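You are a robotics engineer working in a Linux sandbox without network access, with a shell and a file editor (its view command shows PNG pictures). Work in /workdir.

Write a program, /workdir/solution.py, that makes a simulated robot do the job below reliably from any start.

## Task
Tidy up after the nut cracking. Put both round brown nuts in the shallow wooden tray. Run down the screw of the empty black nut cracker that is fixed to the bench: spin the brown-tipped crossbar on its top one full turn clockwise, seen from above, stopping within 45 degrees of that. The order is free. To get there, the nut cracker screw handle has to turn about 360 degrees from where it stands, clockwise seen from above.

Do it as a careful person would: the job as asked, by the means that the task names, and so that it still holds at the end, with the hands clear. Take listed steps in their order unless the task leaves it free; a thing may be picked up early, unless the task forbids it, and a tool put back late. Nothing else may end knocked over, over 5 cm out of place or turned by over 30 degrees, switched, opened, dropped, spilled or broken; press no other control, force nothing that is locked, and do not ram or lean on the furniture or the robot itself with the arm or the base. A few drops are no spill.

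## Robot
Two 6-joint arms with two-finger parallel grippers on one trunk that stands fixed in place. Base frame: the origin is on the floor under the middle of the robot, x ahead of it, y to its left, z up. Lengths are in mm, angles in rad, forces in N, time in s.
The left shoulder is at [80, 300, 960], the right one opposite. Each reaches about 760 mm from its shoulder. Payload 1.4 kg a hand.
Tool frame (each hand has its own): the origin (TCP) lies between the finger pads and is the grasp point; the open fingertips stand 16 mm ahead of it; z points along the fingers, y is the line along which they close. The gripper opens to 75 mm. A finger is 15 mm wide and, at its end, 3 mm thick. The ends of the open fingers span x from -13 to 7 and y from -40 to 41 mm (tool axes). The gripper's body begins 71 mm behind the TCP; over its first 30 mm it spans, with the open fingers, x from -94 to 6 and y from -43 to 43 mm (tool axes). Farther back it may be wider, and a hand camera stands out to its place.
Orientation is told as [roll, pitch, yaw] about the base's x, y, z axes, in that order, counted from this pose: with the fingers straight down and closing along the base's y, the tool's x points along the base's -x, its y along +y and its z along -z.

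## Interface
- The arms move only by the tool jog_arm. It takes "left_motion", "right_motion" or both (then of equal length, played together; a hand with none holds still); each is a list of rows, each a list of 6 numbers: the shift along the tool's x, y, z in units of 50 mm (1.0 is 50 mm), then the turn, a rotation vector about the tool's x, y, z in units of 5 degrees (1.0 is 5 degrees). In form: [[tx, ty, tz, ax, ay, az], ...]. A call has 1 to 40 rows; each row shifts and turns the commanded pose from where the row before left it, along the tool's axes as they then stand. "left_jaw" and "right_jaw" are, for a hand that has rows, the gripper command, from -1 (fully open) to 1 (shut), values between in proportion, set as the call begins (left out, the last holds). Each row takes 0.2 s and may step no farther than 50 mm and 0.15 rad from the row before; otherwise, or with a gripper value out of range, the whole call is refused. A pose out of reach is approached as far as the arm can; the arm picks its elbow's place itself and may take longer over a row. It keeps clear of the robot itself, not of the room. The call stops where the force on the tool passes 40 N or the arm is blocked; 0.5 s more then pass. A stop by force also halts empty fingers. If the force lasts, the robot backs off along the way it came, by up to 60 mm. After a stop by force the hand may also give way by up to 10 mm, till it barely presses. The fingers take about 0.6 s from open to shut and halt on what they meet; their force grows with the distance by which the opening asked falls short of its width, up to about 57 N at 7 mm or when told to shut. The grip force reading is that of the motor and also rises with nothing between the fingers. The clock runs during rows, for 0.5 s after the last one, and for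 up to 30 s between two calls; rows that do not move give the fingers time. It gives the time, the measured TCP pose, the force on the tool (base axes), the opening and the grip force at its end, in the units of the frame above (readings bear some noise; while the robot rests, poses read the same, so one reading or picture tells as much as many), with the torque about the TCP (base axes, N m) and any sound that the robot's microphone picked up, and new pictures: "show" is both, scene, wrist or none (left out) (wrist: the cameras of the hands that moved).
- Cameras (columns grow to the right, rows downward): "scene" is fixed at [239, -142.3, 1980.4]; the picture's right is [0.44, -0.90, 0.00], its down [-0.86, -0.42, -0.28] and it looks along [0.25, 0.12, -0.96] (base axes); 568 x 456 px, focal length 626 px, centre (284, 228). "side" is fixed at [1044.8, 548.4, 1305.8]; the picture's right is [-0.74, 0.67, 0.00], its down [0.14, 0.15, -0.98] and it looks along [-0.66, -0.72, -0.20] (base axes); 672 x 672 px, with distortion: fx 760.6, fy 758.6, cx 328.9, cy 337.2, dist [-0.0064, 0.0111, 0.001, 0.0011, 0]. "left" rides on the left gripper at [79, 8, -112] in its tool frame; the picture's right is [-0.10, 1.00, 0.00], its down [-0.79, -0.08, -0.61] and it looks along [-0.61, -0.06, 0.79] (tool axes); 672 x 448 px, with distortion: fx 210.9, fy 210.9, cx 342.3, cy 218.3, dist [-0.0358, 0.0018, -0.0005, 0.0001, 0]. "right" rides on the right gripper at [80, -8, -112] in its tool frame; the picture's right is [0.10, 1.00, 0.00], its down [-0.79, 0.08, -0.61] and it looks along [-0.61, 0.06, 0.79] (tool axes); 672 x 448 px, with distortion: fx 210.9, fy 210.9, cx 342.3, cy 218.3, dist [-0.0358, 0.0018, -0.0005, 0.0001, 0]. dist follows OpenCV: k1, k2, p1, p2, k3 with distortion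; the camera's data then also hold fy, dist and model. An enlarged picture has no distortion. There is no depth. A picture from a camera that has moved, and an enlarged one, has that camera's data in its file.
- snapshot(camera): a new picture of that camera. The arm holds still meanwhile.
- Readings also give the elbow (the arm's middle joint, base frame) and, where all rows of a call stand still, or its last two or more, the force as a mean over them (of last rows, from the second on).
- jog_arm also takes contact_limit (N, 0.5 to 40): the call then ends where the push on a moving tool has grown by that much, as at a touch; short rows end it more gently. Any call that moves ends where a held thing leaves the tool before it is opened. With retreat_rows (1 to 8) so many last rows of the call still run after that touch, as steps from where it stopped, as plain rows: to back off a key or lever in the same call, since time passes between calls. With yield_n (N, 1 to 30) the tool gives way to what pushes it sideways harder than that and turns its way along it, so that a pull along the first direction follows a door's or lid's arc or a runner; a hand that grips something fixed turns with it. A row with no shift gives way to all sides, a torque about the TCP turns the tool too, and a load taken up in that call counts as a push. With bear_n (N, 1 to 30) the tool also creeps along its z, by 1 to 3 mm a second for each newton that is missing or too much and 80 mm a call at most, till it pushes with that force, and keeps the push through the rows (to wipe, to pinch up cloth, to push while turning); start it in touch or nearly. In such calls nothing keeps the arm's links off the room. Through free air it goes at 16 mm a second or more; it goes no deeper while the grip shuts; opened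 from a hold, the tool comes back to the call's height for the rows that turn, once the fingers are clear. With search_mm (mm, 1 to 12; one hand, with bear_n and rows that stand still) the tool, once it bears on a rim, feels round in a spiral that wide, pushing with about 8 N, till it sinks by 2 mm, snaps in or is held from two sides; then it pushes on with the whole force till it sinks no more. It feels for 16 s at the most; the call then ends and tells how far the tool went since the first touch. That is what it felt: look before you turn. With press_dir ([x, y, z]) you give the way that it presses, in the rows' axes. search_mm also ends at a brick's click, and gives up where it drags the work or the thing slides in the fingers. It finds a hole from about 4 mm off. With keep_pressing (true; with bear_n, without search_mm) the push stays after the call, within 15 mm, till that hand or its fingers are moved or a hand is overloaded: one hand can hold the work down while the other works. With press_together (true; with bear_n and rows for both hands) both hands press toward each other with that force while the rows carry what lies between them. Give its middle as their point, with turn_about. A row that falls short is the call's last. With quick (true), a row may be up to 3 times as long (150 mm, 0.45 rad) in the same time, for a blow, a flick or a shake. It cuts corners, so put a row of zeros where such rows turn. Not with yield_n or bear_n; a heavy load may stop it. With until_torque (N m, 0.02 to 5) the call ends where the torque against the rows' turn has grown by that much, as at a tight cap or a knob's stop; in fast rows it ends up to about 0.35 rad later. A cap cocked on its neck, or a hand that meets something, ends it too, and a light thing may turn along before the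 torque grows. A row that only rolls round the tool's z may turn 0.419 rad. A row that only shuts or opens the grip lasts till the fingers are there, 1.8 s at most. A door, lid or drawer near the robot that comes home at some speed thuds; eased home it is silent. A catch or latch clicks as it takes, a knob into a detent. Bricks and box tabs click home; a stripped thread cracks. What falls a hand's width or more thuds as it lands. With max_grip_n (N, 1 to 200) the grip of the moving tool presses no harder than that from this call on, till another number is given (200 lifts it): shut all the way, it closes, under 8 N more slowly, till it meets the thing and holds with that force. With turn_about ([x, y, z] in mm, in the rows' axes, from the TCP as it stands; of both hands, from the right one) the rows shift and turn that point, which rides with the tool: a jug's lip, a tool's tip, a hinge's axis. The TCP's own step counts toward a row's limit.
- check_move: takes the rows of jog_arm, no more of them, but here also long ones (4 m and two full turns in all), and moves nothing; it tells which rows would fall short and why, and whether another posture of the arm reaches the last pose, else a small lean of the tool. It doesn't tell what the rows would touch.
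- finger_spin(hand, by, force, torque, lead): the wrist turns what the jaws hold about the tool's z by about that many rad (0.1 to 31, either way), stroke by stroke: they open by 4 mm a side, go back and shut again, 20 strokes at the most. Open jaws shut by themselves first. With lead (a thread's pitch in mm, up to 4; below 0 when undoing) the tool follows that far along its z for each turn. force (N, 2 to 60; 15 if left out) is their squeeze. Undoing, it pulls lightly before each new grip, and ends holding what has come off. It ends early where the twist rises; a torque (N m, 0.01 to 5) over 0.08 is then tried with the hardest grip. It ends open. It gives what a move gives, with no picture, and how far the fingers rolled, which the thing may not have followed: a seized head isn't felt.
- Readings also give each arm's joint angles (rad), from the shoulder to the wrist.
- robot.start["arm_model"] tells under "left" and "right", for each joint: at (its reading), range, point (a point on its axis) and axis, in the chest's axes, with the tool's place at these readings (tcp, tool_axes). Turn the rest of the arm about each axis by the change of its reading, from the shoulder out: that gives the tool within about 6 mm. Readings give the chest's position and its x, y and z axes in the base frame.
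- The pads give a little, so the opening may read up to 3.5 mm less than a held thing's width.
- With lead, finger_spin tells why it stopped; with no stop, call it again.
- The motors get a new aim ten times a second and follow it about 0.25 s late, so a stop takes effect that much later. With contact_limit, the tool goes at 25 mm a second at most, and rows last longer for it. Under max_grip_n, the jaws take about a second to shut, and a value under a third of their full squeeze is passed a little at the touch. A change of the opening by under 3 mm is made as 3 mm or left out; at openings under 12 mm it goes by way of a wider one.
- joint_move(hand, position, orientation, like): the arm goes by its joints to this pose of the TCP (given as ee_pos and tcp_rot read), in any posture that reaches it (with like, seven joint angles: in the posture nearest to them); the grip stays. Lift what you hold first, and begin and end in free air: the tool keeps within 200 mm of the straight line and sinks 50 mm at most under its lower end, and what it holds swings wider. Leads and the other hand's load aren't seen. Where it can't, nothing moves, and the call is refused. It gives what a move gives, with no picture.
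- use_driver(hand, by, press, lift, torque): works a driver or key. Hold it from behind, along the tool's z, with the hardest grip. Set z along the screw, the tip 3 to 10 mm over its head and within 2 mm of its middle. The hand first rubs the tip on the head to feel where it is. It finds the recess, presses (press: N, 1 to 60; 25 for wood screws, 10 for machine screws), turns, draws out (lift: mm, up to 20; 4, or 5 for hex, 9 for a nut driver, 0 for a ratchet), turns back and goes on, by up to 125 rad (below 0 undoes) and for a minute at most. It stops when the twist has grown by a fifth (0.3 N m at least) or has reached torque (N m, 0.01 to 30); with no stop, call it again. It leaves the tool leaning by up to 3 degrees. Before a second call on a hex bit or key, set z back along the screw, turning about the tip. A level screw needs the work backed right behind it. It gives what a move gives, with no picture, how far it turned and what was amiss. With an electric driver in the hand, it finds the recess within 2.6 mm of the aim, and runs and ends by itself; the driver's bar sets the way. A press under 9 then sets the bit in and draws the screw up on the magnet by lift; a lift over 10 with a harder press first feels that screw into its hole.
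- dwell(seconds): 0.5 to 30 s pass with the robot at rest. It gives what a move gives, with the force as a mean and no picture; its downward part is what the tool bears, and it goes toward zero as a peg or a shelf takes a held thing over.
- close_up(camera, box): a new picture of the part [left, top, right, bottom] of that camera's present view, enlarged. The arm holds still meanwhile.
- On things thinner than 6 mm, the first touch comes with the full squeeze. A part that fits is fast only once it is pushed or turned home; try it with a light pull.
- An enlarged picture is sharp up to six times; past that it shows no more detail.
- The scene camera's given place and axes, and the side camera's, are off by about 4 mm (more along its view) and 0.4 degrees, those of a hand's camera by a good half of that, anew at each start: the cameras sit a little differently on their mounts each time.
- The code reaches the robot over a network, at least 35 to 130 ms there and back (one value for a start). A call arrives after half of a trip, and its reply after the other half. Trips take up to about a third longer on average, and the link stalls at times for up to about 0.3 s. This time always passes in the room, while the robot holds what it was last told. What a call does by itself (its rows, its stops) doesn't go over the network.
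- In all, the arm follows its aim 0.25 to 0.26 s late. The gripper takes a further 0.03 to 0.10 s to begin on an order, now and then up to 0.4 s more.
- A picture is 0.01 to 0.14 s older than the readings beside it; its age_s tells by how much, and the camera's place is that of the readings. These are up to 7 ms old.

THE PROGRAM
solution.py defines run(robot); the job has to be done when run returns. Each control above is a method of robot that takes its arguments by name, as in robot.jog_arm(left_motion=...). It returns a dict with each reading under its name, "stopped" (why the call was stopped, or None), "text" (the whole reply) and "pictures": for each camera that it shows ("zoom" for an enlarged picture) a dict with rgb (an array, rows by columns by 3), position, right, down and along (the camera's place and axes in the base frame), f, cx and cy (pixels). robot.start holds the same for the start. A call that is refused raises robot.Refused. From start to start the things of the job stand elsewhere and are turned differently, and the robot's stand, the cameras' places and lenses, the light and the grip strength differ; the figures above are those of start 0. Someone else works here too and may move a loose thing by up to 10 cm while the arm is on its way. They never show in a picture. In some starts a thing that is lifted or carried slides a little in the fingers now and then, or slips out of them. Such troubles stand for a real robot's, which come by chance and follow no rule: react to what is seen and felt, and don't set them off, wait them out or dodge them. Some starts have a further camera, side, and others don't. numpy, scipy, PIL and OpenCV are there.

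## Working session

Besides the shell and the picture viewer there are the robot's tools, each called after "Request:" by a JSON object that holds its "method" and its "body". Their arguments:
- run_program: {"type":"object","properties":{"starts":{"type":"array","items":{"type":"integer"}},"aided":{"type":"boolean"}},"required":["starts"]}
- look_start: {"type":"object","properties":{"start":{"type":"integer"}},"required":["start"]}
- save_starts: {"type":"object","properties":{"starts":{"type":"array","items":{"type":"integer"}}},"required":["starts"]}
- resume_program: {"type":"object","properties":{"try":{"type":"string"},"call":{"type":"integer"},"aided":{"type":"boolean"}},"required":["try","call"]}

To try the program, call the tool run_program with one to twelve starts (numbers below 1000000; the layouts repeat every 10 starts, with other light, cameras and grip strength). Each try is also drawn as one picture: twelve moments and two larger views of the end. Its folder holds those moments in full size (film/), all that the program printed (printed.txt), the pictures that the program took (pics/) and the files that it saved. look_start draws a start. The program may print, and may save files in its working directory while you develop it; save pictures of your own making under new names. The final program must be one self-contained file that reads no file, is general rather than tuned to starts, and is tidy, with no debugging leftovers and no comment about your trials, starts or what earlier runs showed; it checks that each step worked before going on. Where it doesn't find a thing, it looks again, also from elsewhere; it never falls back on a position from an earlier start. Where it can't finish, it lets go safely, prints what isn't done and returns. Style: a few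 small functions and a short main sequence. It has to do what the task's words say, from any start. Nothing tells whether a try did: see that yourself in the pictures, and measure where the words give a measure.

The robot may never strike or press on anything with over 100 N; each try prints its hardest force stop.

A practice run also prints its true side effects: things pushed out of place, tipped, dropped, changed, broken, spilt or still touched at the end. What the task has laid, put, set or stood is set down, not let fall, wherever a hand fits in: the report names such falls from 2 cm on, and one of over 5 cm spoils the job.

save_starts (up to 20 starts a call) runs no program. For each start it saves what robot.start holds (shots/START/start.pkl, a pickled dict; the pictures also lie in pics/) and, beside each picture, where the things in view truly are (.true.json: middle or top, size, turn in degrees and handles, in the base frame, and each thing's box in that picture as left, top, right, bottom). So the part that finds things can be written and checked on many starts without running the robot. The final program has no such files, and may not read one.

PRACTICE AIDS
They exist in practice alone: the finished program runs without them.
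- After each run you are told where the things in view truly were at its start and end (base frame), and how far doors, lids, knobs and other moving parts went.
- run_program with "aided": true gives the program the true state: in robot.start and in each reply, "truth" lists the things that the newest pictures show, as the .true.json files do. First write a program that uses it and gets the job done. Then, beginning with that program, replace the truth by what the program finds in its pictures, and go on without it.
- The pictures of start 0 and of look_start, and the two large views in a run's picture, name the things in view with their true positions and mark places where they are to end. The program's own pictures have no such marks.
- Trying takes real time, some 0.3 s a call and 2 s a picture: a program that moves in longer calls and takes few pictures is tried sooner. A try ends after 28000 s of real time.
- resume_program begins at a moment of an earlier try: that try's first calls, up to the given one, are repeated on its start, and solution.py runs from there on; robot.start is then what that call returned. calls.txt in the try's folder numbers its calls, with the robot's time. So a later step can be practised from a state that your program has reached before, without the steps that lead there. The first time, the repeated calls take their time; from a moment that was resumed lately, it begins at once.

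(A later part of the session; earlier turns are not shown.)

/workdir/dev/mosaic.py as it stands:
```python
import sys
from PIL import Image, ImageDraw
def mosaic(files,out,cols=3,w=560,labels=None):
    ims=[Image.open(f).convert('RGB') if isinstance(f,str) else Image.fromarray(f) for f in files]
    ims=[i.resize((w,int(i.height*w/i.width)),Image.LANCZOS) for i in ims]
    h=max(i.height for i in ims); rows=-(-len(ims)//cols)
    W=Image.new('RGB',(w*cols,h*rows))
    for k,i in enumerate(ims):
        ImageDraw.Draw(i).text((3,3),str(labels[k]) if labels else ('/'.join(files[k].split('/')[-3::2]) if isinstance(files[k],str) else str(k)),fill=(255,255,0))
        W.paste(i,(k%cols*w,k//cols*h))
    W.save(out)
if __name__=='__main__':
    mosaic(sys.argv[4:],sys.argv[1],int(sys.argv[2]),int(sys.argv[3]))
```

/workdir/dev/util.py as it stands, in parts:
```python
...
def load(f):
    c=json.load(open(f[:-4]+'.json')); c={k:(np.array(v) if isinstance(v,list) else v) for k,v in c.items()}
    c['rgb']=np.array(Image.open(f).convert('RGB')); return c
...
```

View /workdir/pics/m0.png

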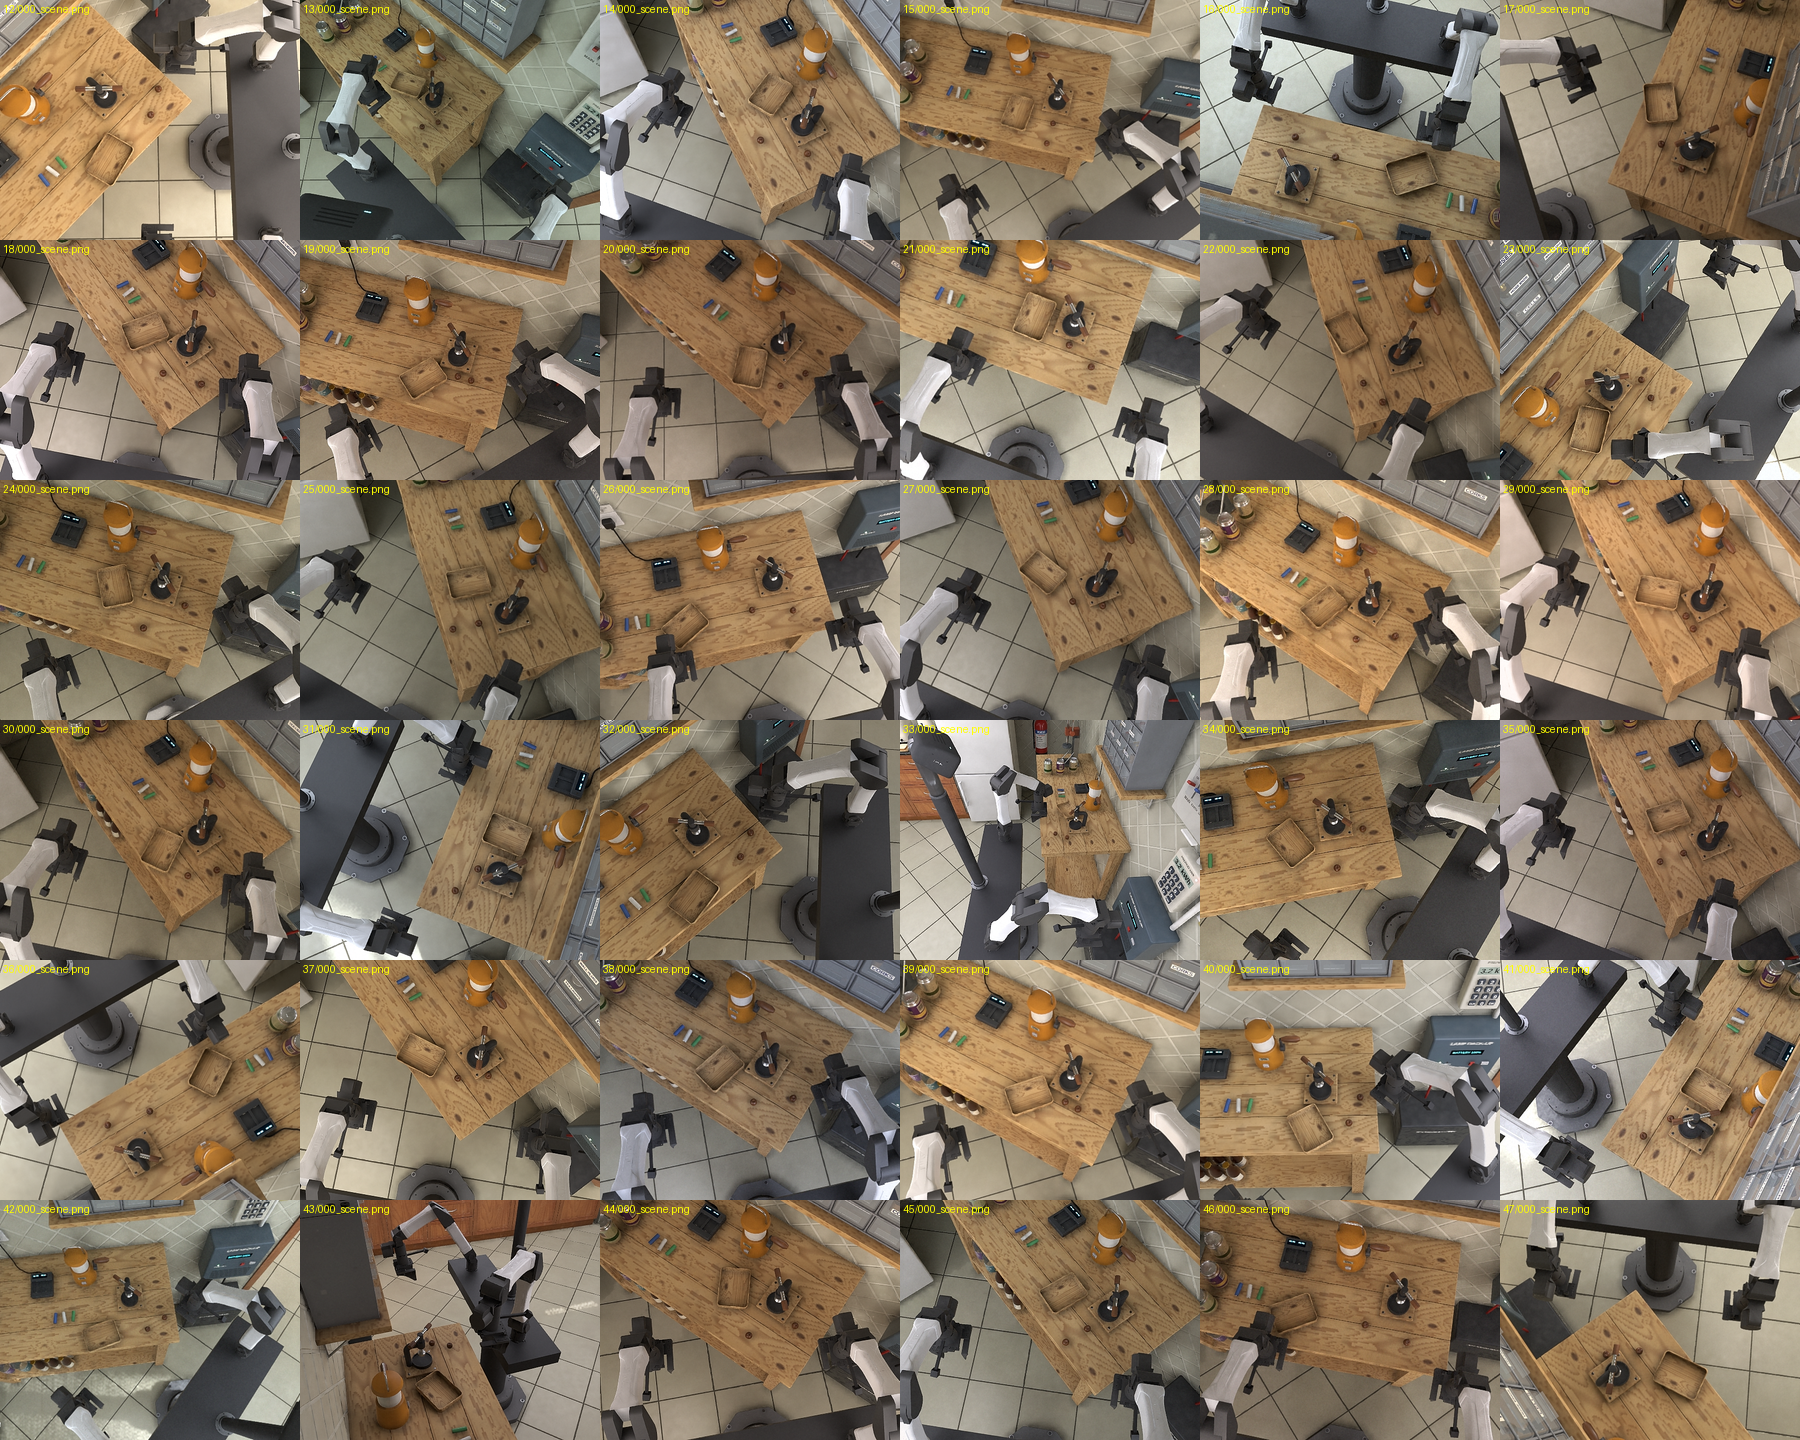

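View /workdir/pics/m1.png

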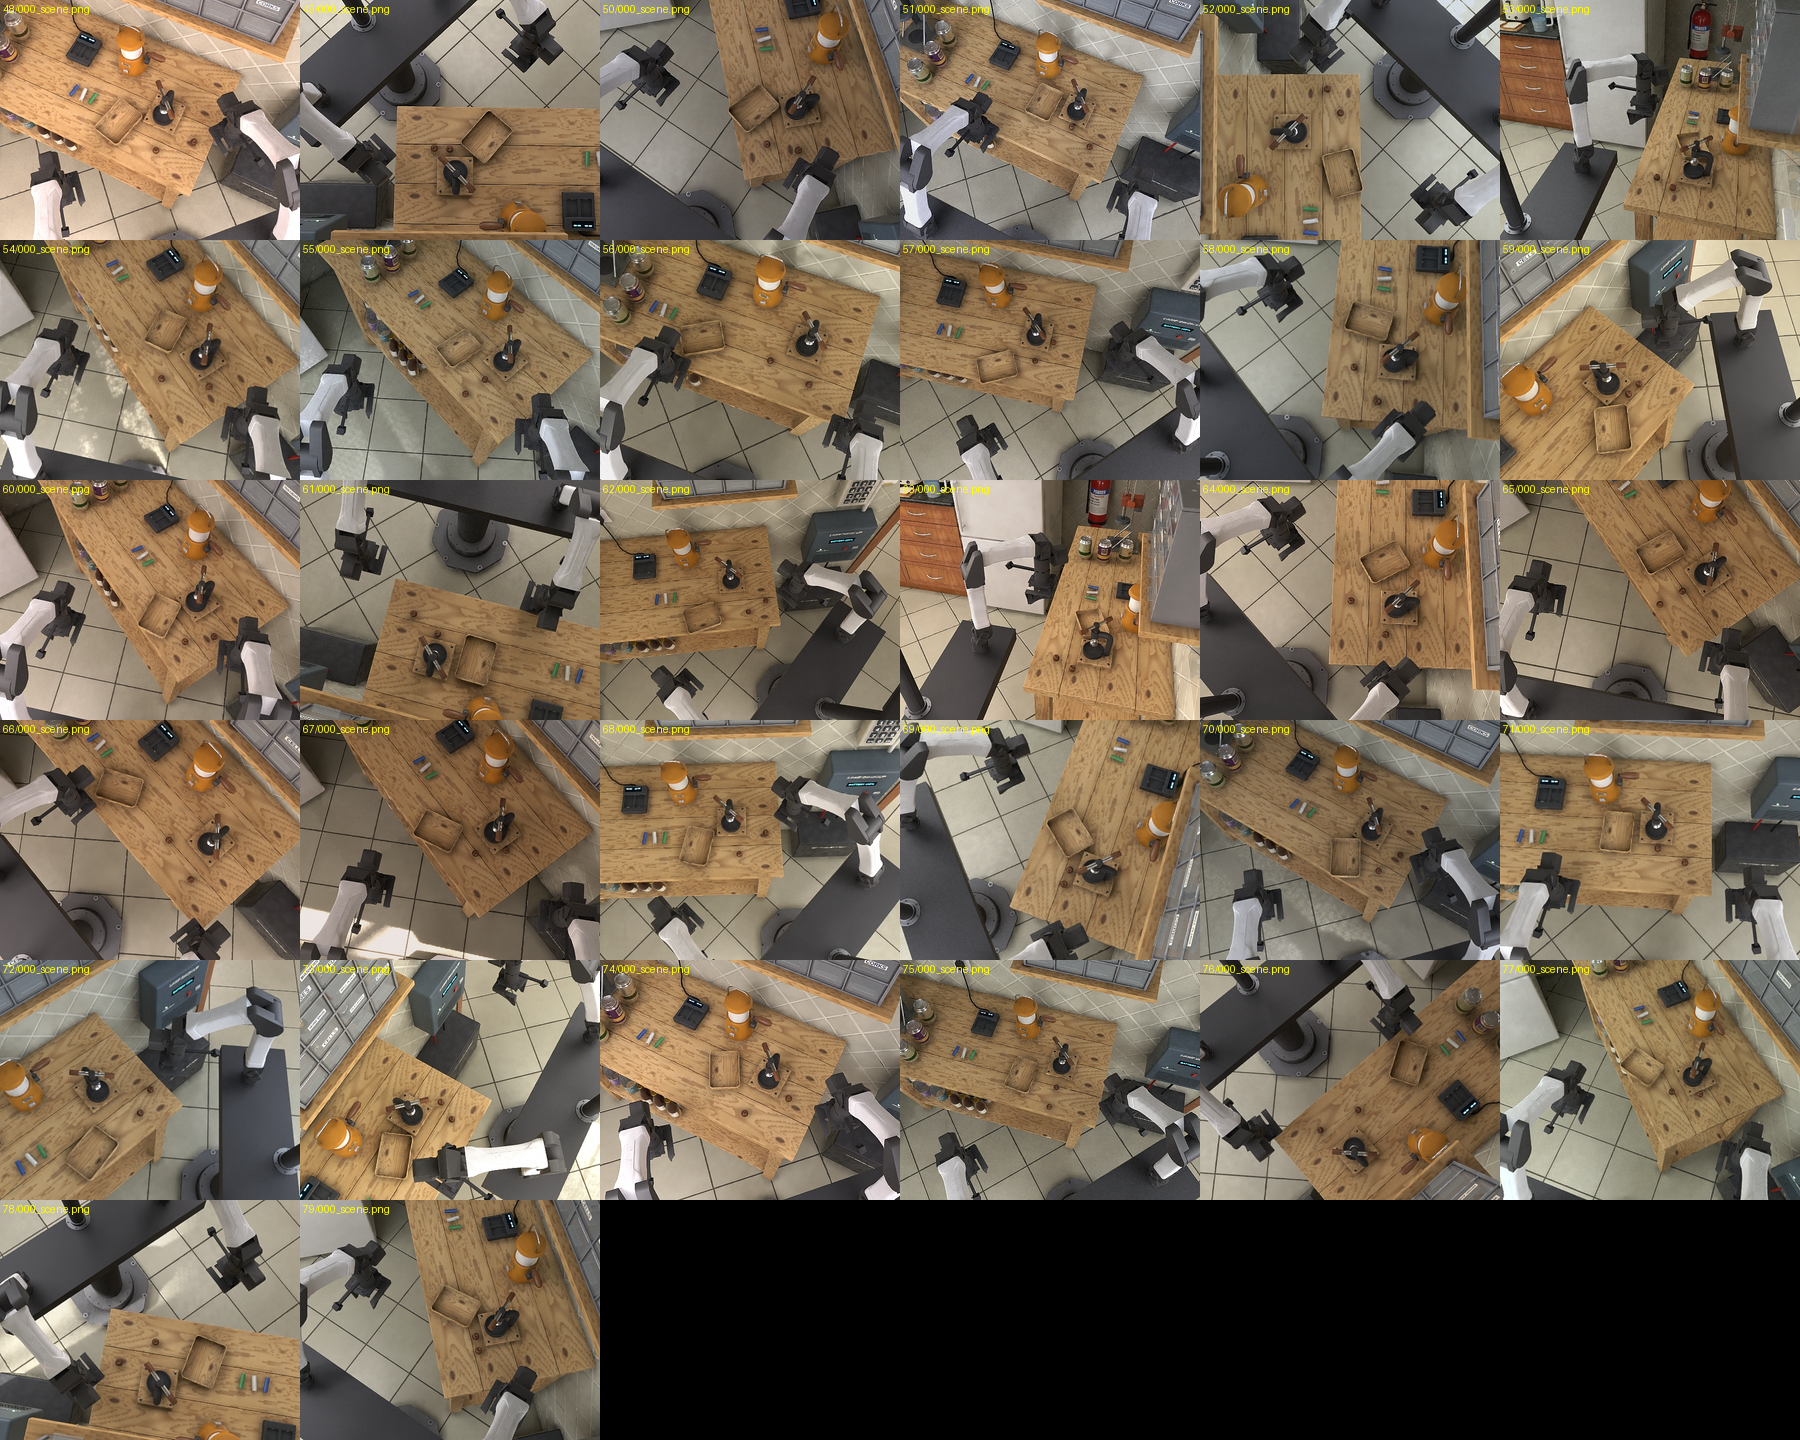

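```bash
cd /workdir; cat > dev/base.py <<'E'
import cv2
import numpy as np
from scipy.spatial.transform import Rotation

DOWN = np.diag([-1.0, 1.0, -1.0])
UP = np.array([0.0, 0.0, 1.0])
BENCH = 880.0


def unit(angle):
    return np.array([np.cos(np.radians(angle)), np.sin(np.radians(angle)), 0.0])


def bearing(v):
    return np.degrees(np.arctan2(v[1], v[0]))


def attitude(heading, tilt):
    return Rotation.from_euler("yz", [-tilt, heading], degrees=True).as_matrix() @ DOWN


def project(pic, points):
    v = np.asarray(points, float) - pic["position"]
    depth = np.maximum(v @ pic["along"], 1e-6)
    return np.stack([pic["cx"] + pic["f"] * (v @ pic["right"]) / depth,
                     pic["cy"] + pic["f"] * (v @ pic["down"]) / depth], -1)


def panorama(robot, camera, n=3):
    whole = robot.start["pictures"][camera]
    h, w = whole["rgb"].shape[:2]
    pic = dict(whole, f=n * whole["f"], cx=n * whole["cx"], cy=n * whole["cy"])
    rgb = np.zeros((n * h, n * w, 3), np.uint8)
    for i in range(n):
        for j in range(n):
            box = [max(0, j * w // n - 3), max(0, i * h // n - 3), min(w, (j + 1) * w // n + 3), min(h, (i + 1) * h // n + 3)]
            tile = robot.close_up(camera=camera, box=box)["pictures"]["zoom"]
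            k = pic["f"] / tile["f"]
            shift = [pic["cx"] - 0.5 - k * (tile["cx"] - 0.5), pic["cy"] - 0.5 - k * (tile["cy"] - 0.5)]
            cv2.warpAffine(tile["rgb"], np.array([[k, 0, shift[0]], [0, k, shift[1]]]), (n * w, n * h), rgb,
                           borderMode=cv2.BORDER_TRANSPARENT)
    return dict(pic, rgb=rgb)


class Hand:
    def __init__(self, robot, side):
        self.robot, self.side, self.reply = robot, side, robot.start
        model = robot.start["arm_model"][side]
        self.base = np.add(model["point"][0], robot.start["chest position"])

    @property
    def position(self):
        return np.array(self.reply[self.side + "_ee_pos"])

    @property
    def rotation(self):
        return Rotation.from_euler("xyz", self.reply[self.side + "_tcp_rot"]).as_matrix() @ DOWN

    def jog(self, rows, **options):
        self.reply = self.robot.jog_arm(**{self.side + "_motion": rows}, **options)
        return self.reply["stopped"]

    def go(self, poses, step=25.0, **options):
        p, R = self.position, self.rotation
        rows = []
        for q, S in poses:
            turn = Rotation.from_matrix(R.T @ S).as_rotvec()
            n = int(max(np.linalg.norm(q - p) / step, np.linalg.norm(turn) / 0.08)) + 1
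            for i in range(n):
                now = R @ Rotation.from_rotvec(turn * i / n).as_matrix()
                rows.append([*(now.T @ (q - p) / n / 50), *(np.degrees(turn) / n / 5)])
            p, R = q, S
        for i in range(0, len(rows), 40):
            if self.jog(np.array(rows[i:i + 40]).tolist(), **options):
                return False
        return True

    def park(self):
        p = self.position
        rise = [(np.array([p[0], p[1], 990.0]), self.rotation)] if p[2] < 980 else []
        self.go(rise + [(np.array([self.base[0] + 230, self.base[1], 1020]), attitude(0, 30))])
E
cat > solution.py <<'E'
import sys, pickle
sys.path.insert(0,'/workdir/dev')
from base import *
def zoom_at(robot,hand,p,half):
    r=robot.snapshot(camera=hand.side); pic=r['pictures'][hand.side]
    u,v=project(pic,p); h=half*pic['f']/((p-pic['position'])@pic['along'])
    z=robot.close_up(camera=hand.side,box=[int(max(0,u-1.5*h)),int(max(0,v-h)),int(min(672,u+1.5*h)),int(min(448,v+h))])
    return dict(full=pic,zoom=z['pictures']['zoom'],truth=z['truth'],p=hand.position,R=hand.rotation,target=p,side=hand.side)
def run(robot):
    hands=[Hand(robot,s) for s in('left','right')]
    for h in hands: h.park(); print(h.position,h.reply['stopped'])
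    T=robot.start['truth']
    T=T['things'] if isinstance(T,dict) else T
    out=dict(truth=T,pano=panorama(robot,'scene'),views=[],start={k:v for k,v in robot.start.items() if k!='pictures'})
    nuts=[np.array(t['centre']) for t in T if t['name']=='macadamia nut']
    hub=[np.array(t['centre']) for t in T if 'screw handle' in t['name']][0]
    for n in nuts:
        h=min(hands,key=lambda h:np.linalg.norm((n-h.base)[:2])); a=bearing(n-h.base); d=np.linalg.norm((n-h.base)[:2])
        R=attitude(a,40 if d<600 else 47)
        for back in (130,70,40):
            for k in range(2): h.go([(n-R[:,2]*back,R)])
            print('nut',h.side,h.position-(n-R[:,2]*back),h.reply['stopped'])
            out['views'].append(dict(zoom_at(robot,h,n,55),kind='nut'))
        h.go([(n-R[:,2]*130,R)]); h.park()
    h=min(hands,key=lambda h:np.linalg.norm((hub-h.base)[:2])); a=bearing(hub-h.base); d=np.linalg.norm((hub-h.base)[:2])
    R=attitude(a,55 if d<600 else 72)
    for k in range(2): h.go([(hub-unit(a)*120+UP*25,R)])
    print('hub',h.side,h.position-(hub-unit(a)*120+UP*25))
    out['views'].append(dict(zoom_at(robot,h,hub-UP*30,130),kind='hub'))
    h.park()
    pickle.dump(out,open('data.pkl','wb'))
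E
```

```text
(no output)
```

Request:
{"method": "run_program", "body": {"starts": [1,3], "aided": true}}

```text
start 1: the program ran to its end; ended at 43 s after 44 calls; force stops 0; side effects: none; picture: runs/006_start1/film.png
truly, at the start (base frame, mm): macadamia nut middle [631.0, -9.0, 891.0], turned 95.0 degrees; nut tray middle [683.0, 137.0, 892.0], turned -2.0 degrees; macadamia nut middle [585.0, -105.0, 891.0], turned 159.0 degrees; nut cracker screw handle middle [700.0, 0.0, 1035.0], turned to 45.0 degrees (shut 0.0, open 900.0); rechargeable battery middle [650.0, 404.0, 887.0], turned -95.0 degrees; rechargeable battery middle [650.0, 444.0, 887.0], turned -82.0 degrees; rechargeable battery middle [650.0, 484.0, 887.0], turned -96.0 degrees; empty drink can middle [570.0, 660.0, 937.0], turned 166.0 degrees; wind-up lantern switch middle [794.0, 200.0, 920.0], slid to -0.0 (shut 0.0, open 3.0); nut cracker screw foot middle [700.0, 0.0, 947.0], slid to 1.0 (shut -1.0, open 21.0); battery charger middle [820.0, 400.0, 895.0], turned -90.0 degrees; empty drink can middle [670.0, 650.0, 937.0], turned -112.0 degrees
truly, at the end (base frame, mm): macadamia nut middle [631.0, -9.0, 891.0], turned 95.0 degrees; nut tray middle [683.0, 137.0, 892.0], turned -2.0 degrees; macadamia nut middle [585.0, -105.0, 891.0], turned 159.0 degrees; nut cracker screw handle middle [700.0, 0.0, 1035.0], turned to 45.0 degrees (shut 0.0, open 900.0); rechargeable battery middle [650.0, 404.0, 887.0], turned -95.0 degrees; rechargeable battery middle [650.0, 444.0, 887.0], turned -82.0 degrees; rechargeable battery middle [650.0, 484.0, 887.0], turned -96.0 degrees
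truly, parts that move: nut cracker screw handle turns from 0 (shut) to 900 (open) degrees: 45 at the start, 45 to 45 on the way, 45 at the end; wind-up lantern switch slides from 0 (shut) to 3 (open) mm: -0 at the start, -0 to -0 on the way, -0 at the end; nut cracker screw foot slides from -1 (shut) to 21 (open) mm: 1 at the start, 1 to 1 on the way, 1 at the end; wind-up lantern crank turns from 0 (shut) to 360 (open) degrees: -0 at the start, -0 to -0 on the way, -0 at the end; bottom second spares cabinet drawer slides from 0 (shut) to 125 (open) mm: 0 at the start, 0 to 0 on the way, 0 at the end; bottom left spares cabinet drawer slides from 0 (shut) to 125 (open) mm: 0 at the start, 0 to 0 on the way, 0 at the end; bottom third spares cabinet drawer slides from 0 (shut) to 125 (open) mm: 0 at the start, 0 to 0 on the way, 0 at the end
[ 290.2  300.8 1019.9] None
[ 289.9 -299.6 1019.9] None
nut right [-0.88716694  0.764547    0.24021319] None
nut right [ 0.51460242 -0.15755161  0.5601148 ] None
nut right [1.6654871  0.68139908 0.2200656 ] None
nut right [ 0.13405173 -0.20619933 -0.48577761] None
nut right [1.67987401 0.66589267 0.57688898] None
nut right [3.10278515 1.15193867 1.45822228] None
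hub left [-0.4292383  -0.39858103 -0.9       ]

start 3: the program ran to its end; ended at 28 s after 44 calls; force stops 0; side effects: none; picture: runs/006_start3/film.png
truly, at the start (base frame, mm): macadamia nut middle [369.0, 291.0, 891.0], turned 141.0 degrees; nut tray middle [475.0, 503.0, 892.0], turned -66.0 degrees; macadamia nut middle [437.0, 255.0, 891.0], turned -136.0 degrees; nut cracker screw handle middle [500.0, 350.0, 1035.0], turned to 45.0 degrees (shut 0.0, open 900.0); inverter mute button middle [676.0, -315.0, 785.0], slid to -0.0 (shut 0.0, open 3.0); inverter power switch middle [675.0, -260.0, 784.0], turned to 24.0 degrees (shut 0.0, open 24.0); nut cracker screw foot middle [500.0, 350.0, 947.0], slid to 1.0 (shut -1.0, open 21.0); rechargeable battery middle [450.0, 671.0, 887.0], turned -95.0 degrees; rechargeable battery middle [450.0, 711.0, 887.0], turned -82.0 degrees; wind-up lantern switch middle [594.0, 550.0, 920.0], slid to -0.0 (shut 0.0, open 3.0); rechargeable battery middle [450.0, 751.0, 887.0], turned -96.0 degrees; meter enter key middle [746.0, -254.0, 1071.0], slid to -0.0 (shut 0.0, open 3.0); meter zero key middle [746.0, -220.0, 1071.0], slid to -0.0 (shut 0.0, open 3.0); meter clear key middle [746.0, -186.0, 1071.0], slid to -0.0 (shut 0.0, open 3.0); meter nine key middle [746.0, -254.0, 1104.0], slid to -0.0 (shut 0.0, open 3.0); wind-up lantern crank middle [650.0, 464.0, 990.0], turned to -0.0 degrees (shut 0.0, open 360.0)
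truly, at the end (base frame, mm): macadamia nut middle [369.0, 291.0, 891.0], turned 141.0 degrees; nut tray middle [475.0, 503.0, 892.0], turned -66.0 degrees; macadamia nut middle [437.0, 255.0, 891.0], turned -136.0 degrees; nut cracker screw handle middle [500.0, 350.0, 1035.0], turned to 38.9 degrees (shut 0.0, open 900.0); nut cracker screw foot middle [500.0, 350.0, 947.0], slid to 0.9 (shut -1.0, open 21.0); wind-up lantern crank middle [650.0, 464.0, 990.0], turned to -0.0 degrees (shut 0.0, open 360.0); wind-up lantern switch middle [594.0, 550.0, 920.0], slid to -0.0 (shut 0.0, open 3.0); rechargeable battery middle [450.0, 671.0, 887.0], turned -95.0 degrees; wind-up lantern middle [650.0, 550.0, 1002.0], turned -90.0 degrees; inverter mute button middle [676.0, -315.0, 785.0], slid to -0.0 (shut 0.0, open 3.0)
truly, parts that move: nut cracker screw handle turns from 0 (shut) to 900 (open) degrees: 45 at the start, 38.9 to 45 on the way, 38.9 at the end; inverter mute button slides from 0 (shut) to 3 (open) mm: -0 at the start, -0 to -0 on the way, -0 at the end; inverter power switch turns from 0 (shut) to 24 (open) degrees: 24 at the start, 24 to 24 on the way, 24 at the end; nut cracker screw foot slides from -1 (shut) to 21 (open) mm: 1 at the start, 0.9 to 1 on the way, 0.9 at the end; wind-up lantern switch slides from 0 (shut) to 3 (open) mm: -0 at the start, -0 to -0 on the way, -0 at the end; meter enter key slides from 0 (shut) to 3 (open) mm: -0 at the start, -0 to -0 on the way, -0 at the end; meter zero key slides from 0 (shut) to 3 (open) mm: -0 at the start, -0 to -0 on the way, -0 at the end; meter clear key slides from 0 (shut) to 3 (open) mm: -0 at the start, -0 to -0 on the way, -0 at the end
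[ 289.1  300.1 1020.7] None
[ 288.7 -300.7 1020.5] None
nut left [ 0.82850124 -0.1795753   0.81422239] None
nut left [-0.72311471 -0.78130978 -1.32311102] None
nut left [ 0.20107731  1.36782298 -1.34177772] None
nut left [-0.02174424  0.73683773 -2.38577761] None
nut left [ 0.28059925 -0.31093353 -1.62311102] None
nut left [-0.868229   -0.23481916  0.05822228] None
hub left [-0.27380961  0.80571666 -0.5       ]
```

```bash
cd /workdir; ls runs/006_start1 runs/006_start3; cd dev; python3 - <<'E'
import pickle, numpy as np
from mosaic import mosaic
from PIL import Image
ims=[]
for s in (1,3):
    d=pickle.load(open(f'../runs/006_start{s}/data.pkl','rb'))
    ims+=[v['zoom']['rgb'] for v in d['views']]+[d['views'][-1]['full']['rgb']]
    print(d['views'][0]['truth'])
mosaic(ims,'../pics/m0.png',4,440)
Image.fromarray(d['pano']['rgb']).save('../pics/m1.png')
E
```

```text
runs/006_start1:
calls.txt
data.pkl
film
film.png
pics
printed.txt
solution.py

runs/006_start3:
calls.txt
data.pkl
film
film.png
pics
printed.txt
solution.py
[{'name': 'macadamia nut', 'centre': [631.0, -9.0, 891.0], 'size': [26.0, 26.0, 24.0], 'yaw': 95.0, 'tilt': 7, 'foot_top_z': [877.0, 906.0]}, {'name': 'nut tray', 'centre': [683.0, 137.0, 892.0], 'size': [150.0, 110.0, 25.0], 'yaw': -2.0, 'tilt': 0, 'foot_top_z': [880.0, 905.0]}, {'name': 'macadamia nut', 'centre': [585.0, -105.0, 891.0], 'size': [26.0, 26.0, 24.0], 'yaw': 159.0, 'tilt': 7, 'foot_top_z': [877.0, 906.0]}, {'name': 'nut cracker screw handle', 'centre': [700.0, 0.0, 1035.0], 'handles': [[700.0, 0.0, 1037.0]], 'moves': 'turns', 'axis': [0.0, 0.0, -1.0], 'pivot': [700.0, 0.0, 1030.0], 'now': 45.0, 'shut_open': [0.0, 900.0]}, {'name': 'nut cracker screw foot', 'centre': [700.0, 0.0, 947.0], 'moves': 'slides', 'axis': [0.0, 0.0, -1.0], 'now':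 1.0, 'shut_open': [-1.0, 21.0]}, {'name': 'wind-up lantern crank', 'centre': [850.0, 114.0, 990.0], 'handles': [[850.0, 96.0, 1005.0]], 'moves': 'turns', 'axis': [0.0, 1.0, 0.0], 'pivot': [850.0, 146.0, 955.0], 'now': -0.0, 'shut_open': [0.0, 360.0]}, {'name': 'wind-up lantern switch', 'centre': [794.0, 200.0, 920.0], 'handles': [[791.0, 200.0, 920.0]], 'moves': 'slides', 'axis': [1.0, 0.0, 0.0], 'now': -0.0, 'shut_open': [0.0, 3.0]}, {'name': 'wind-up lantern', 'centre': [850.0, 200.0, 1002.0], 'size': [111.0, 111.0, 244.0], 'yaw': -90.0, 'tilt': 0, 'foot_top_z': [880.0, 1124.0]}, {'name': 'rechargeable battery', 'centre': [650.0, 404.0, 887.0], 'size': [13.0, 50.0, 13.0], 'yaw': -95.0, 'tilt': 0, 'foot_top_z': [880.0, 893.0]}, {'name': 'rechargeable battery', 'centre': [650.0, 444.0, 887.0], 'size': [13.0, 50.0, 13.0], 'yaw': -82.0, 'tilt': 0, 'foot_top_z': [880.0, 893.0]}, {'name': 'rechargeable battery', 'centre': [650.0, 484.0, 887.0], 'size': [13.0, 50.0, 13.0], 'yaw': -96.0, 'tilt': 0, 'foot_top_z': [880.0, 893.0]}]
[{'name': 'macadamia nut', 'centre': [369.0, 291.0, 891.0], 'size': [26.0, 26.0, 24.0], 'yaw': 141.0, 'tilt': 7, 'foot_top_z': [877.0, 906.0]}, {'name': 'nut tray', 'centre': [475.0, 503.0, 892.0], 'size': [150.0, 110.0, 25.0], 'yaw': -66.0, 'tilt': 0, 'foot_top_z': [880.0, 905.0]}, {'name': 'macadamia nut', 'centre': [437.0, 255.0, 891.0], 'size': [26.0, 26.0, 24.0], 'yaw': -136.0, 'tilt': 7, 'foot_top_z': [877.0, 906.0]}, {'name': 'nut cracker screw handle', 'centre': [500.0, 350.0, 1035.0], 'handles': [[500.0, 350.0, 1037.0]], 'moves': 'turns', 'axis': [0.0, 0.0, -1.0], 'pivot': [500.0, 350.0, 1030.0], 'now': 45.0, 'shut_open': [0.0, 900.0]}, {'name': 'nut cracker screw foot', 'centre': [500.0, 350.0, 947.0], 'moves': 'slides', 'axis': [0.0, 0.0, -1.0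], 'now': 1.0, 'shut_open': [-1.0, 21.0]}, {'name': 'wind-up lantern crank', 'centre': [650.0, 464.0, 990.0], 'handles': [[650.0, 446.0, 1005.0]], 'moves': 'turns', 'axis': [0.0, 1.0, 0.0], 'pivot': [650.0, 496.0, 955.0], 'now': -0.0, 'shut_open': [0.0, 360.0]}, {'name': 'wind-up lantern switch', 'centre': [594.0, 550.0, 920.0], 'handles': [[591.0, 550.0, 920.0]], 'moves': 'slides', 'axis': [1.0, 0.0, 0.0], 'now': -0.0, 'shut_open': [0.0, 3.0]}, {'name': 'rechargeable battery', 'centre': [450.0, 671.0, 887.0], 'size': [13.0, 50.0, 13.0], 'yaw': -95.0, 'tilt': 0, 'foot_top_z': [880.0, 893.0]}, {'name': 'wind-up lantern', 'centre': [650.0, 550.0, 1002.0], 'size': [111.0, 111.0, 244.0], 'yaw': -90.0, 'tilt': 0, 'foot_top_z': [880.0, 1124.0]}, {'name': 'inverter mute button', 'centre': [676.0, -315.0, 785.0], 'handles': [[673.0, -315.0, 785.0]], 'moves': 'slides', 'axis': [1.0, 0.0, 0.0], 'now': -0.0, 'shut_open': [0.0, 3.0]}]
```

View /workdir/pics/m0.png

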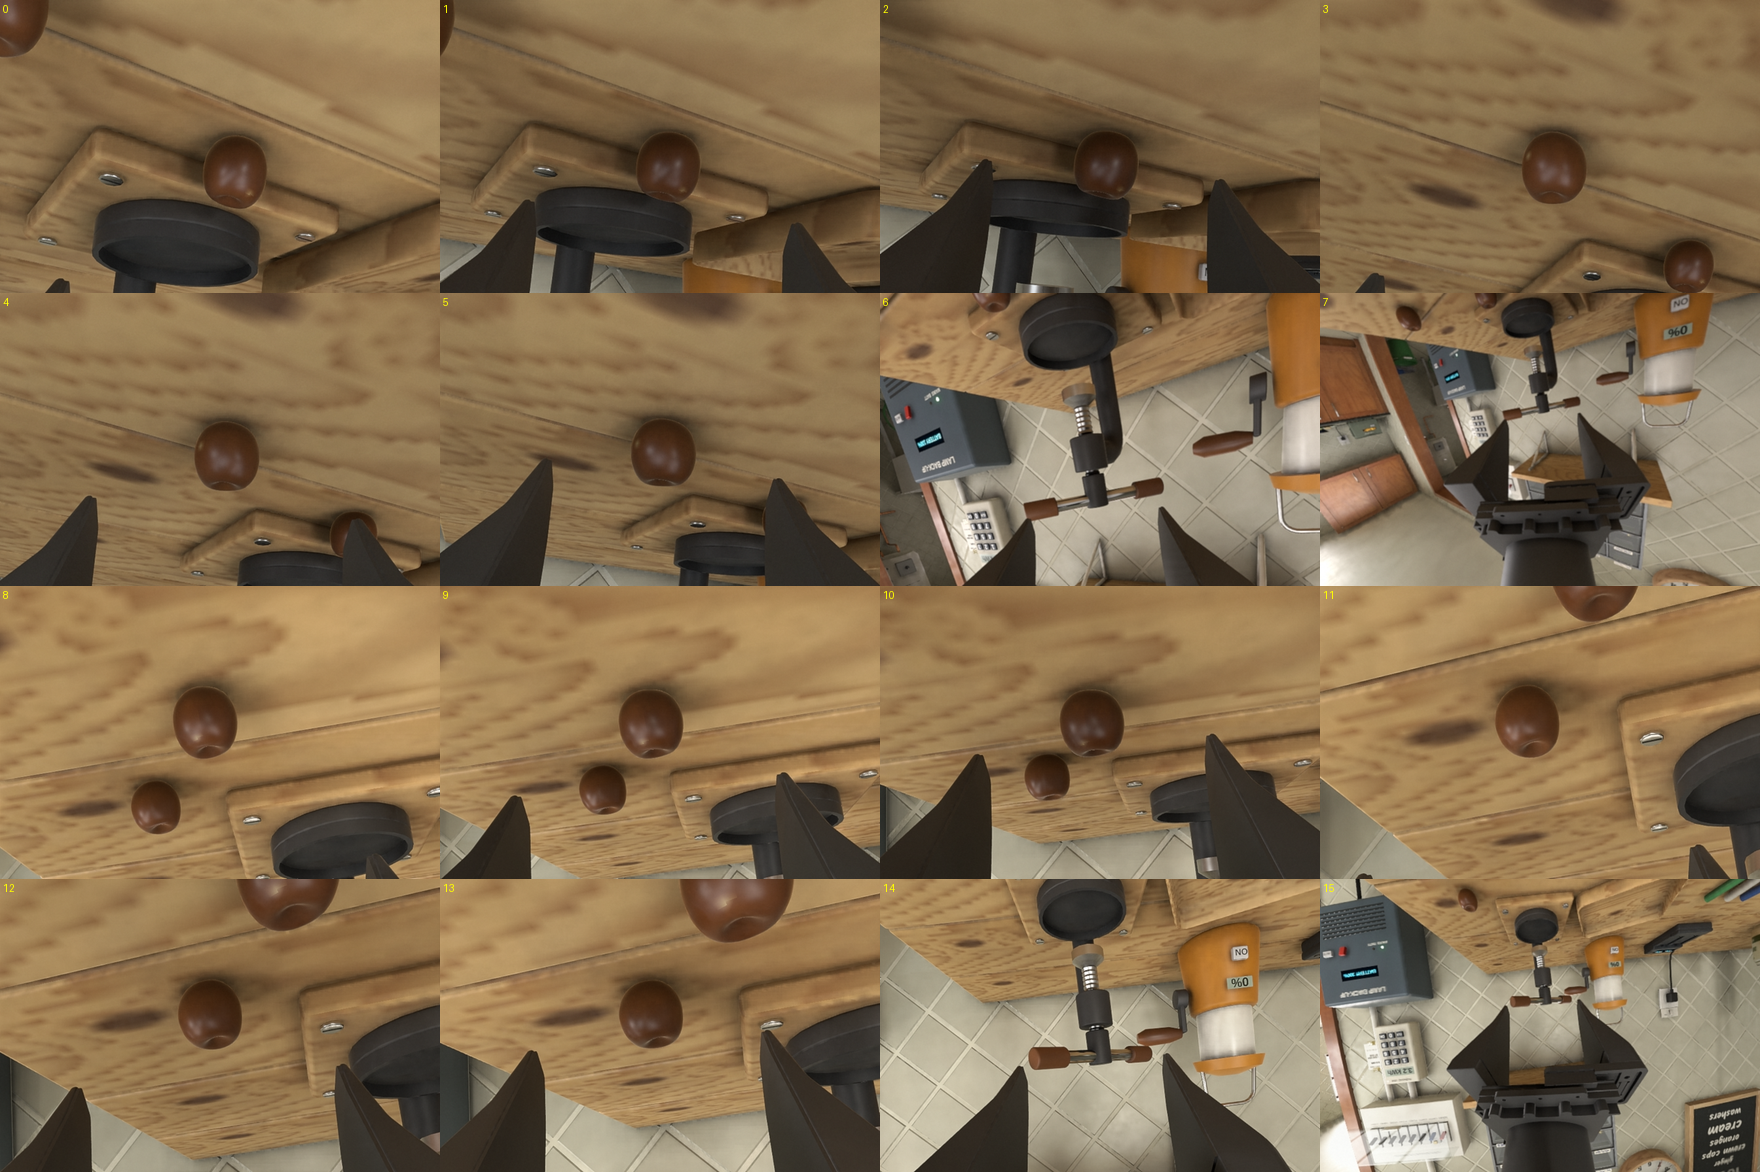

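View /workdir/pics/m1.png

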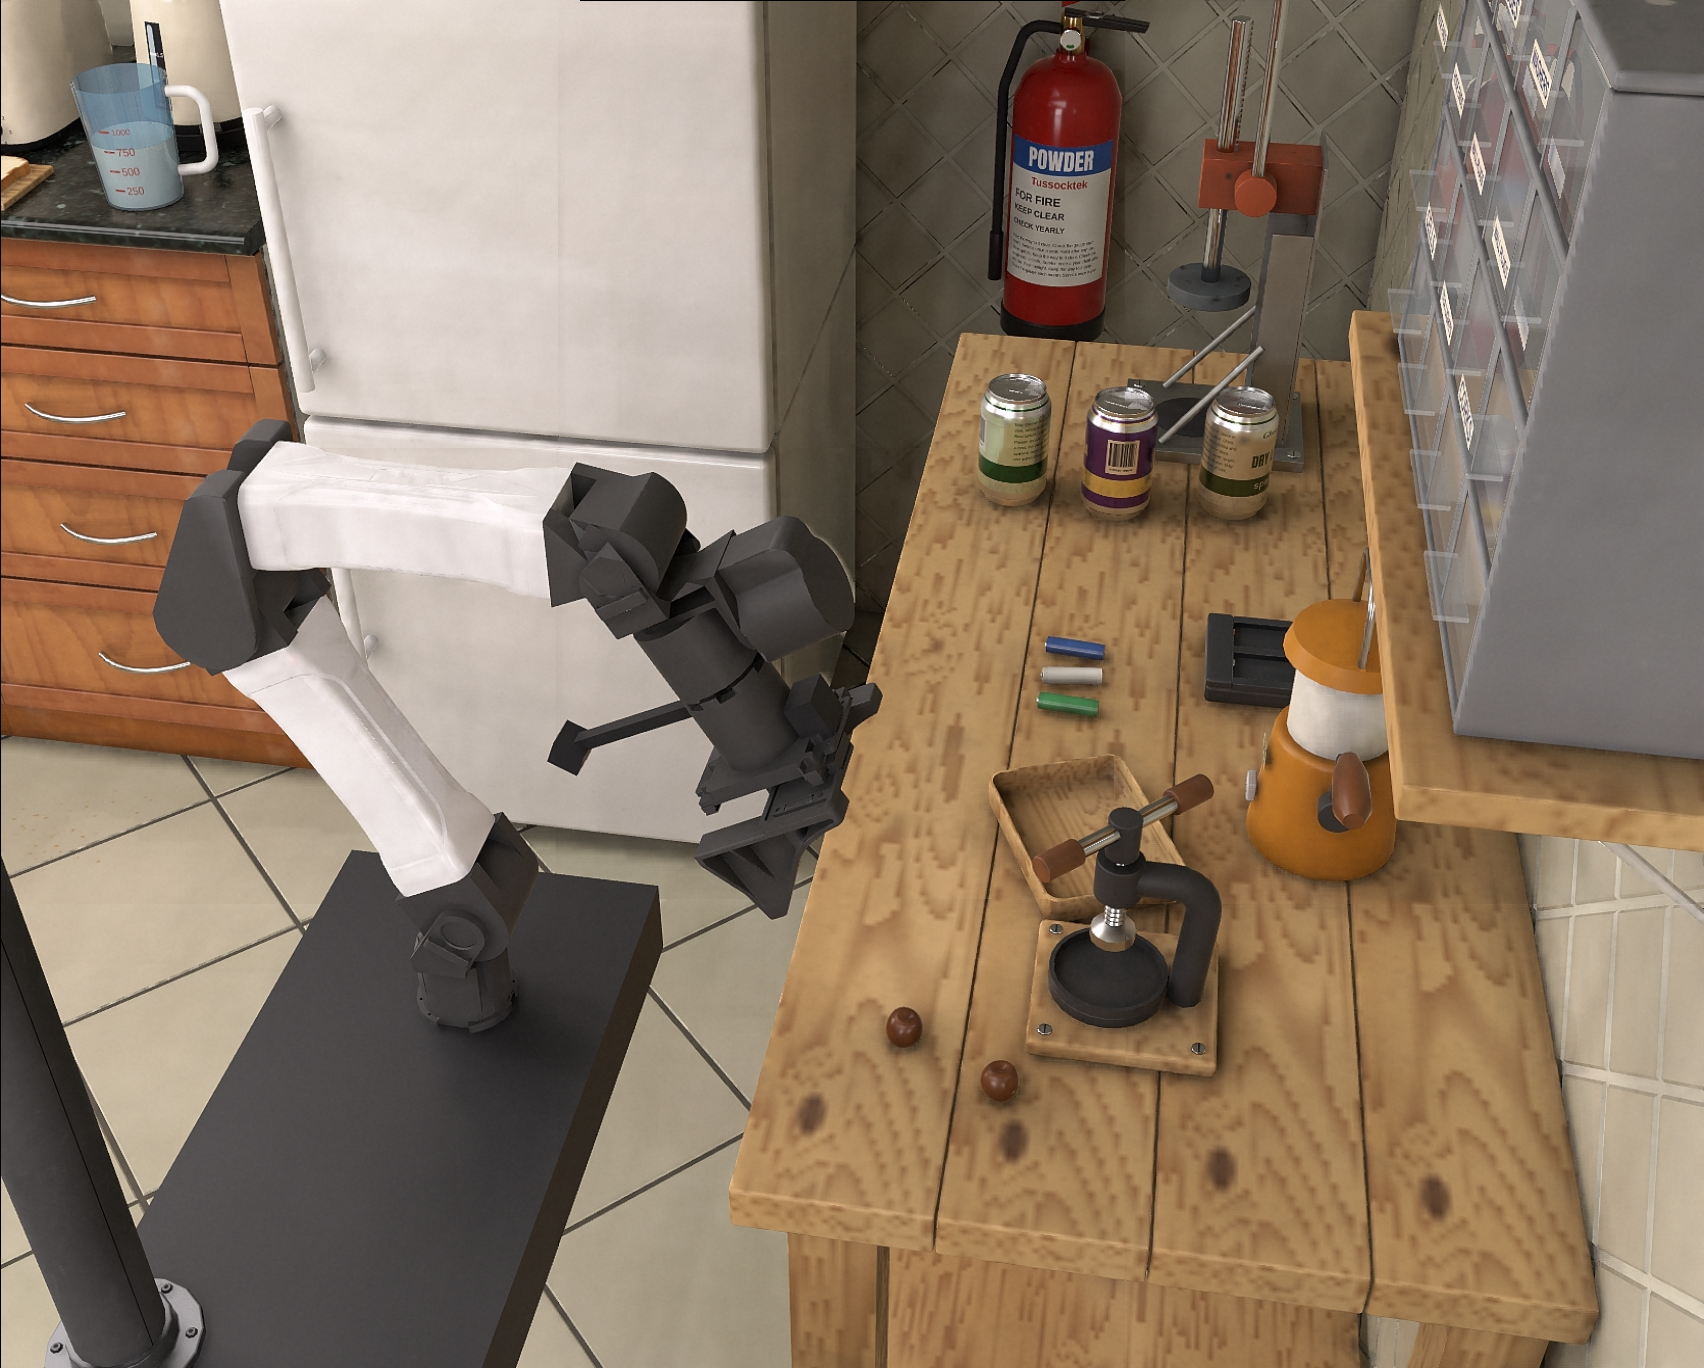

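```bash
cd /workdir; sed -i 's/; print(h.position,h.reply\[.stopped.\])//; /print(.nut.,/d; /print(.hub.,/d; s/for back in (130,70,40)/for back in (130,70)/' solution.py; sed -i "s/truth=z\['truth'\],//" solution.py; cat solution.py | head -30
```

```text
import sys, pickle
sys.path.insert(0,'/workdir/dev')
from base import *
def zoom_at(robot,hand,p,half):
    r=robot.snapshot(camera=hand.side); pic=r['pictures'][hand.side]
    u,v=project(pic,p); h=half*pic['f']/((p-pic['position'])@pic['along'])
    z=robot.close_up(camera=hand.side,box=[int(max(0,u-1.5*h)),int(max(0,v-h)),int(min(672,u+1.5*h)),int(min(448,v+h))])
    return dict(full=pic,zoom=z['pictures']['zoom'],p=hand.position,R=hand.rotation,target=p,side=hand.side)
def run(robot):
    hands=[Hand(robot,s) for s in('left','right')]
    for h in hands: h.park()
    T=robot.start['truth']
    T=T['things'] if isinstance(T,dict) else T
    out=dict(truth=T,pano=panorama(robot,'scene'),views=[],start={k:v for k,v in robot.start.items() if k!='pictures'})
    nuts=[np.array(t['centre']) for t in T if t['name']=='macadamia nut']
    hub=[np.array(t['centre']) for t in T if 'screw handle' in t['name']][0]
    for n in nuts:
        h=min(hands,key=lambda h:np.linalg.norm((n-h.base)[:2])); a=bearing(n-h.base); d=np.linalg.norm((n-h.base)[:2])
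        R=attitude(a,40 if d<600 else 47)
        for back in (130,70):
            for k in range(2): h.go([(n-R[:,2]*back,R)])
            out['views'].append(dict(zoom_at(robot,h,n,55),kind='nut'))
        h.go([(n-R[:,2]*130,R)]); h.park()
    h=min(hands,key=lambda h:np.linalg.norm((hub-h.base)[:2])); a=bearing(hub-h.base); d=np.linalg.norm((hub-h.base)[:2])
    R=attitude(a,55 if d<600 else 72)
    for k in range(2): h.go([(hub-unit(a)*120+UP*25,R)])
    out['views'].append(dict(zoom_at(robot,h,hub-UP*30,130),kind='hub'))
    h.park()
    pickle.dump(out,open('data.pkl','wb'))
```

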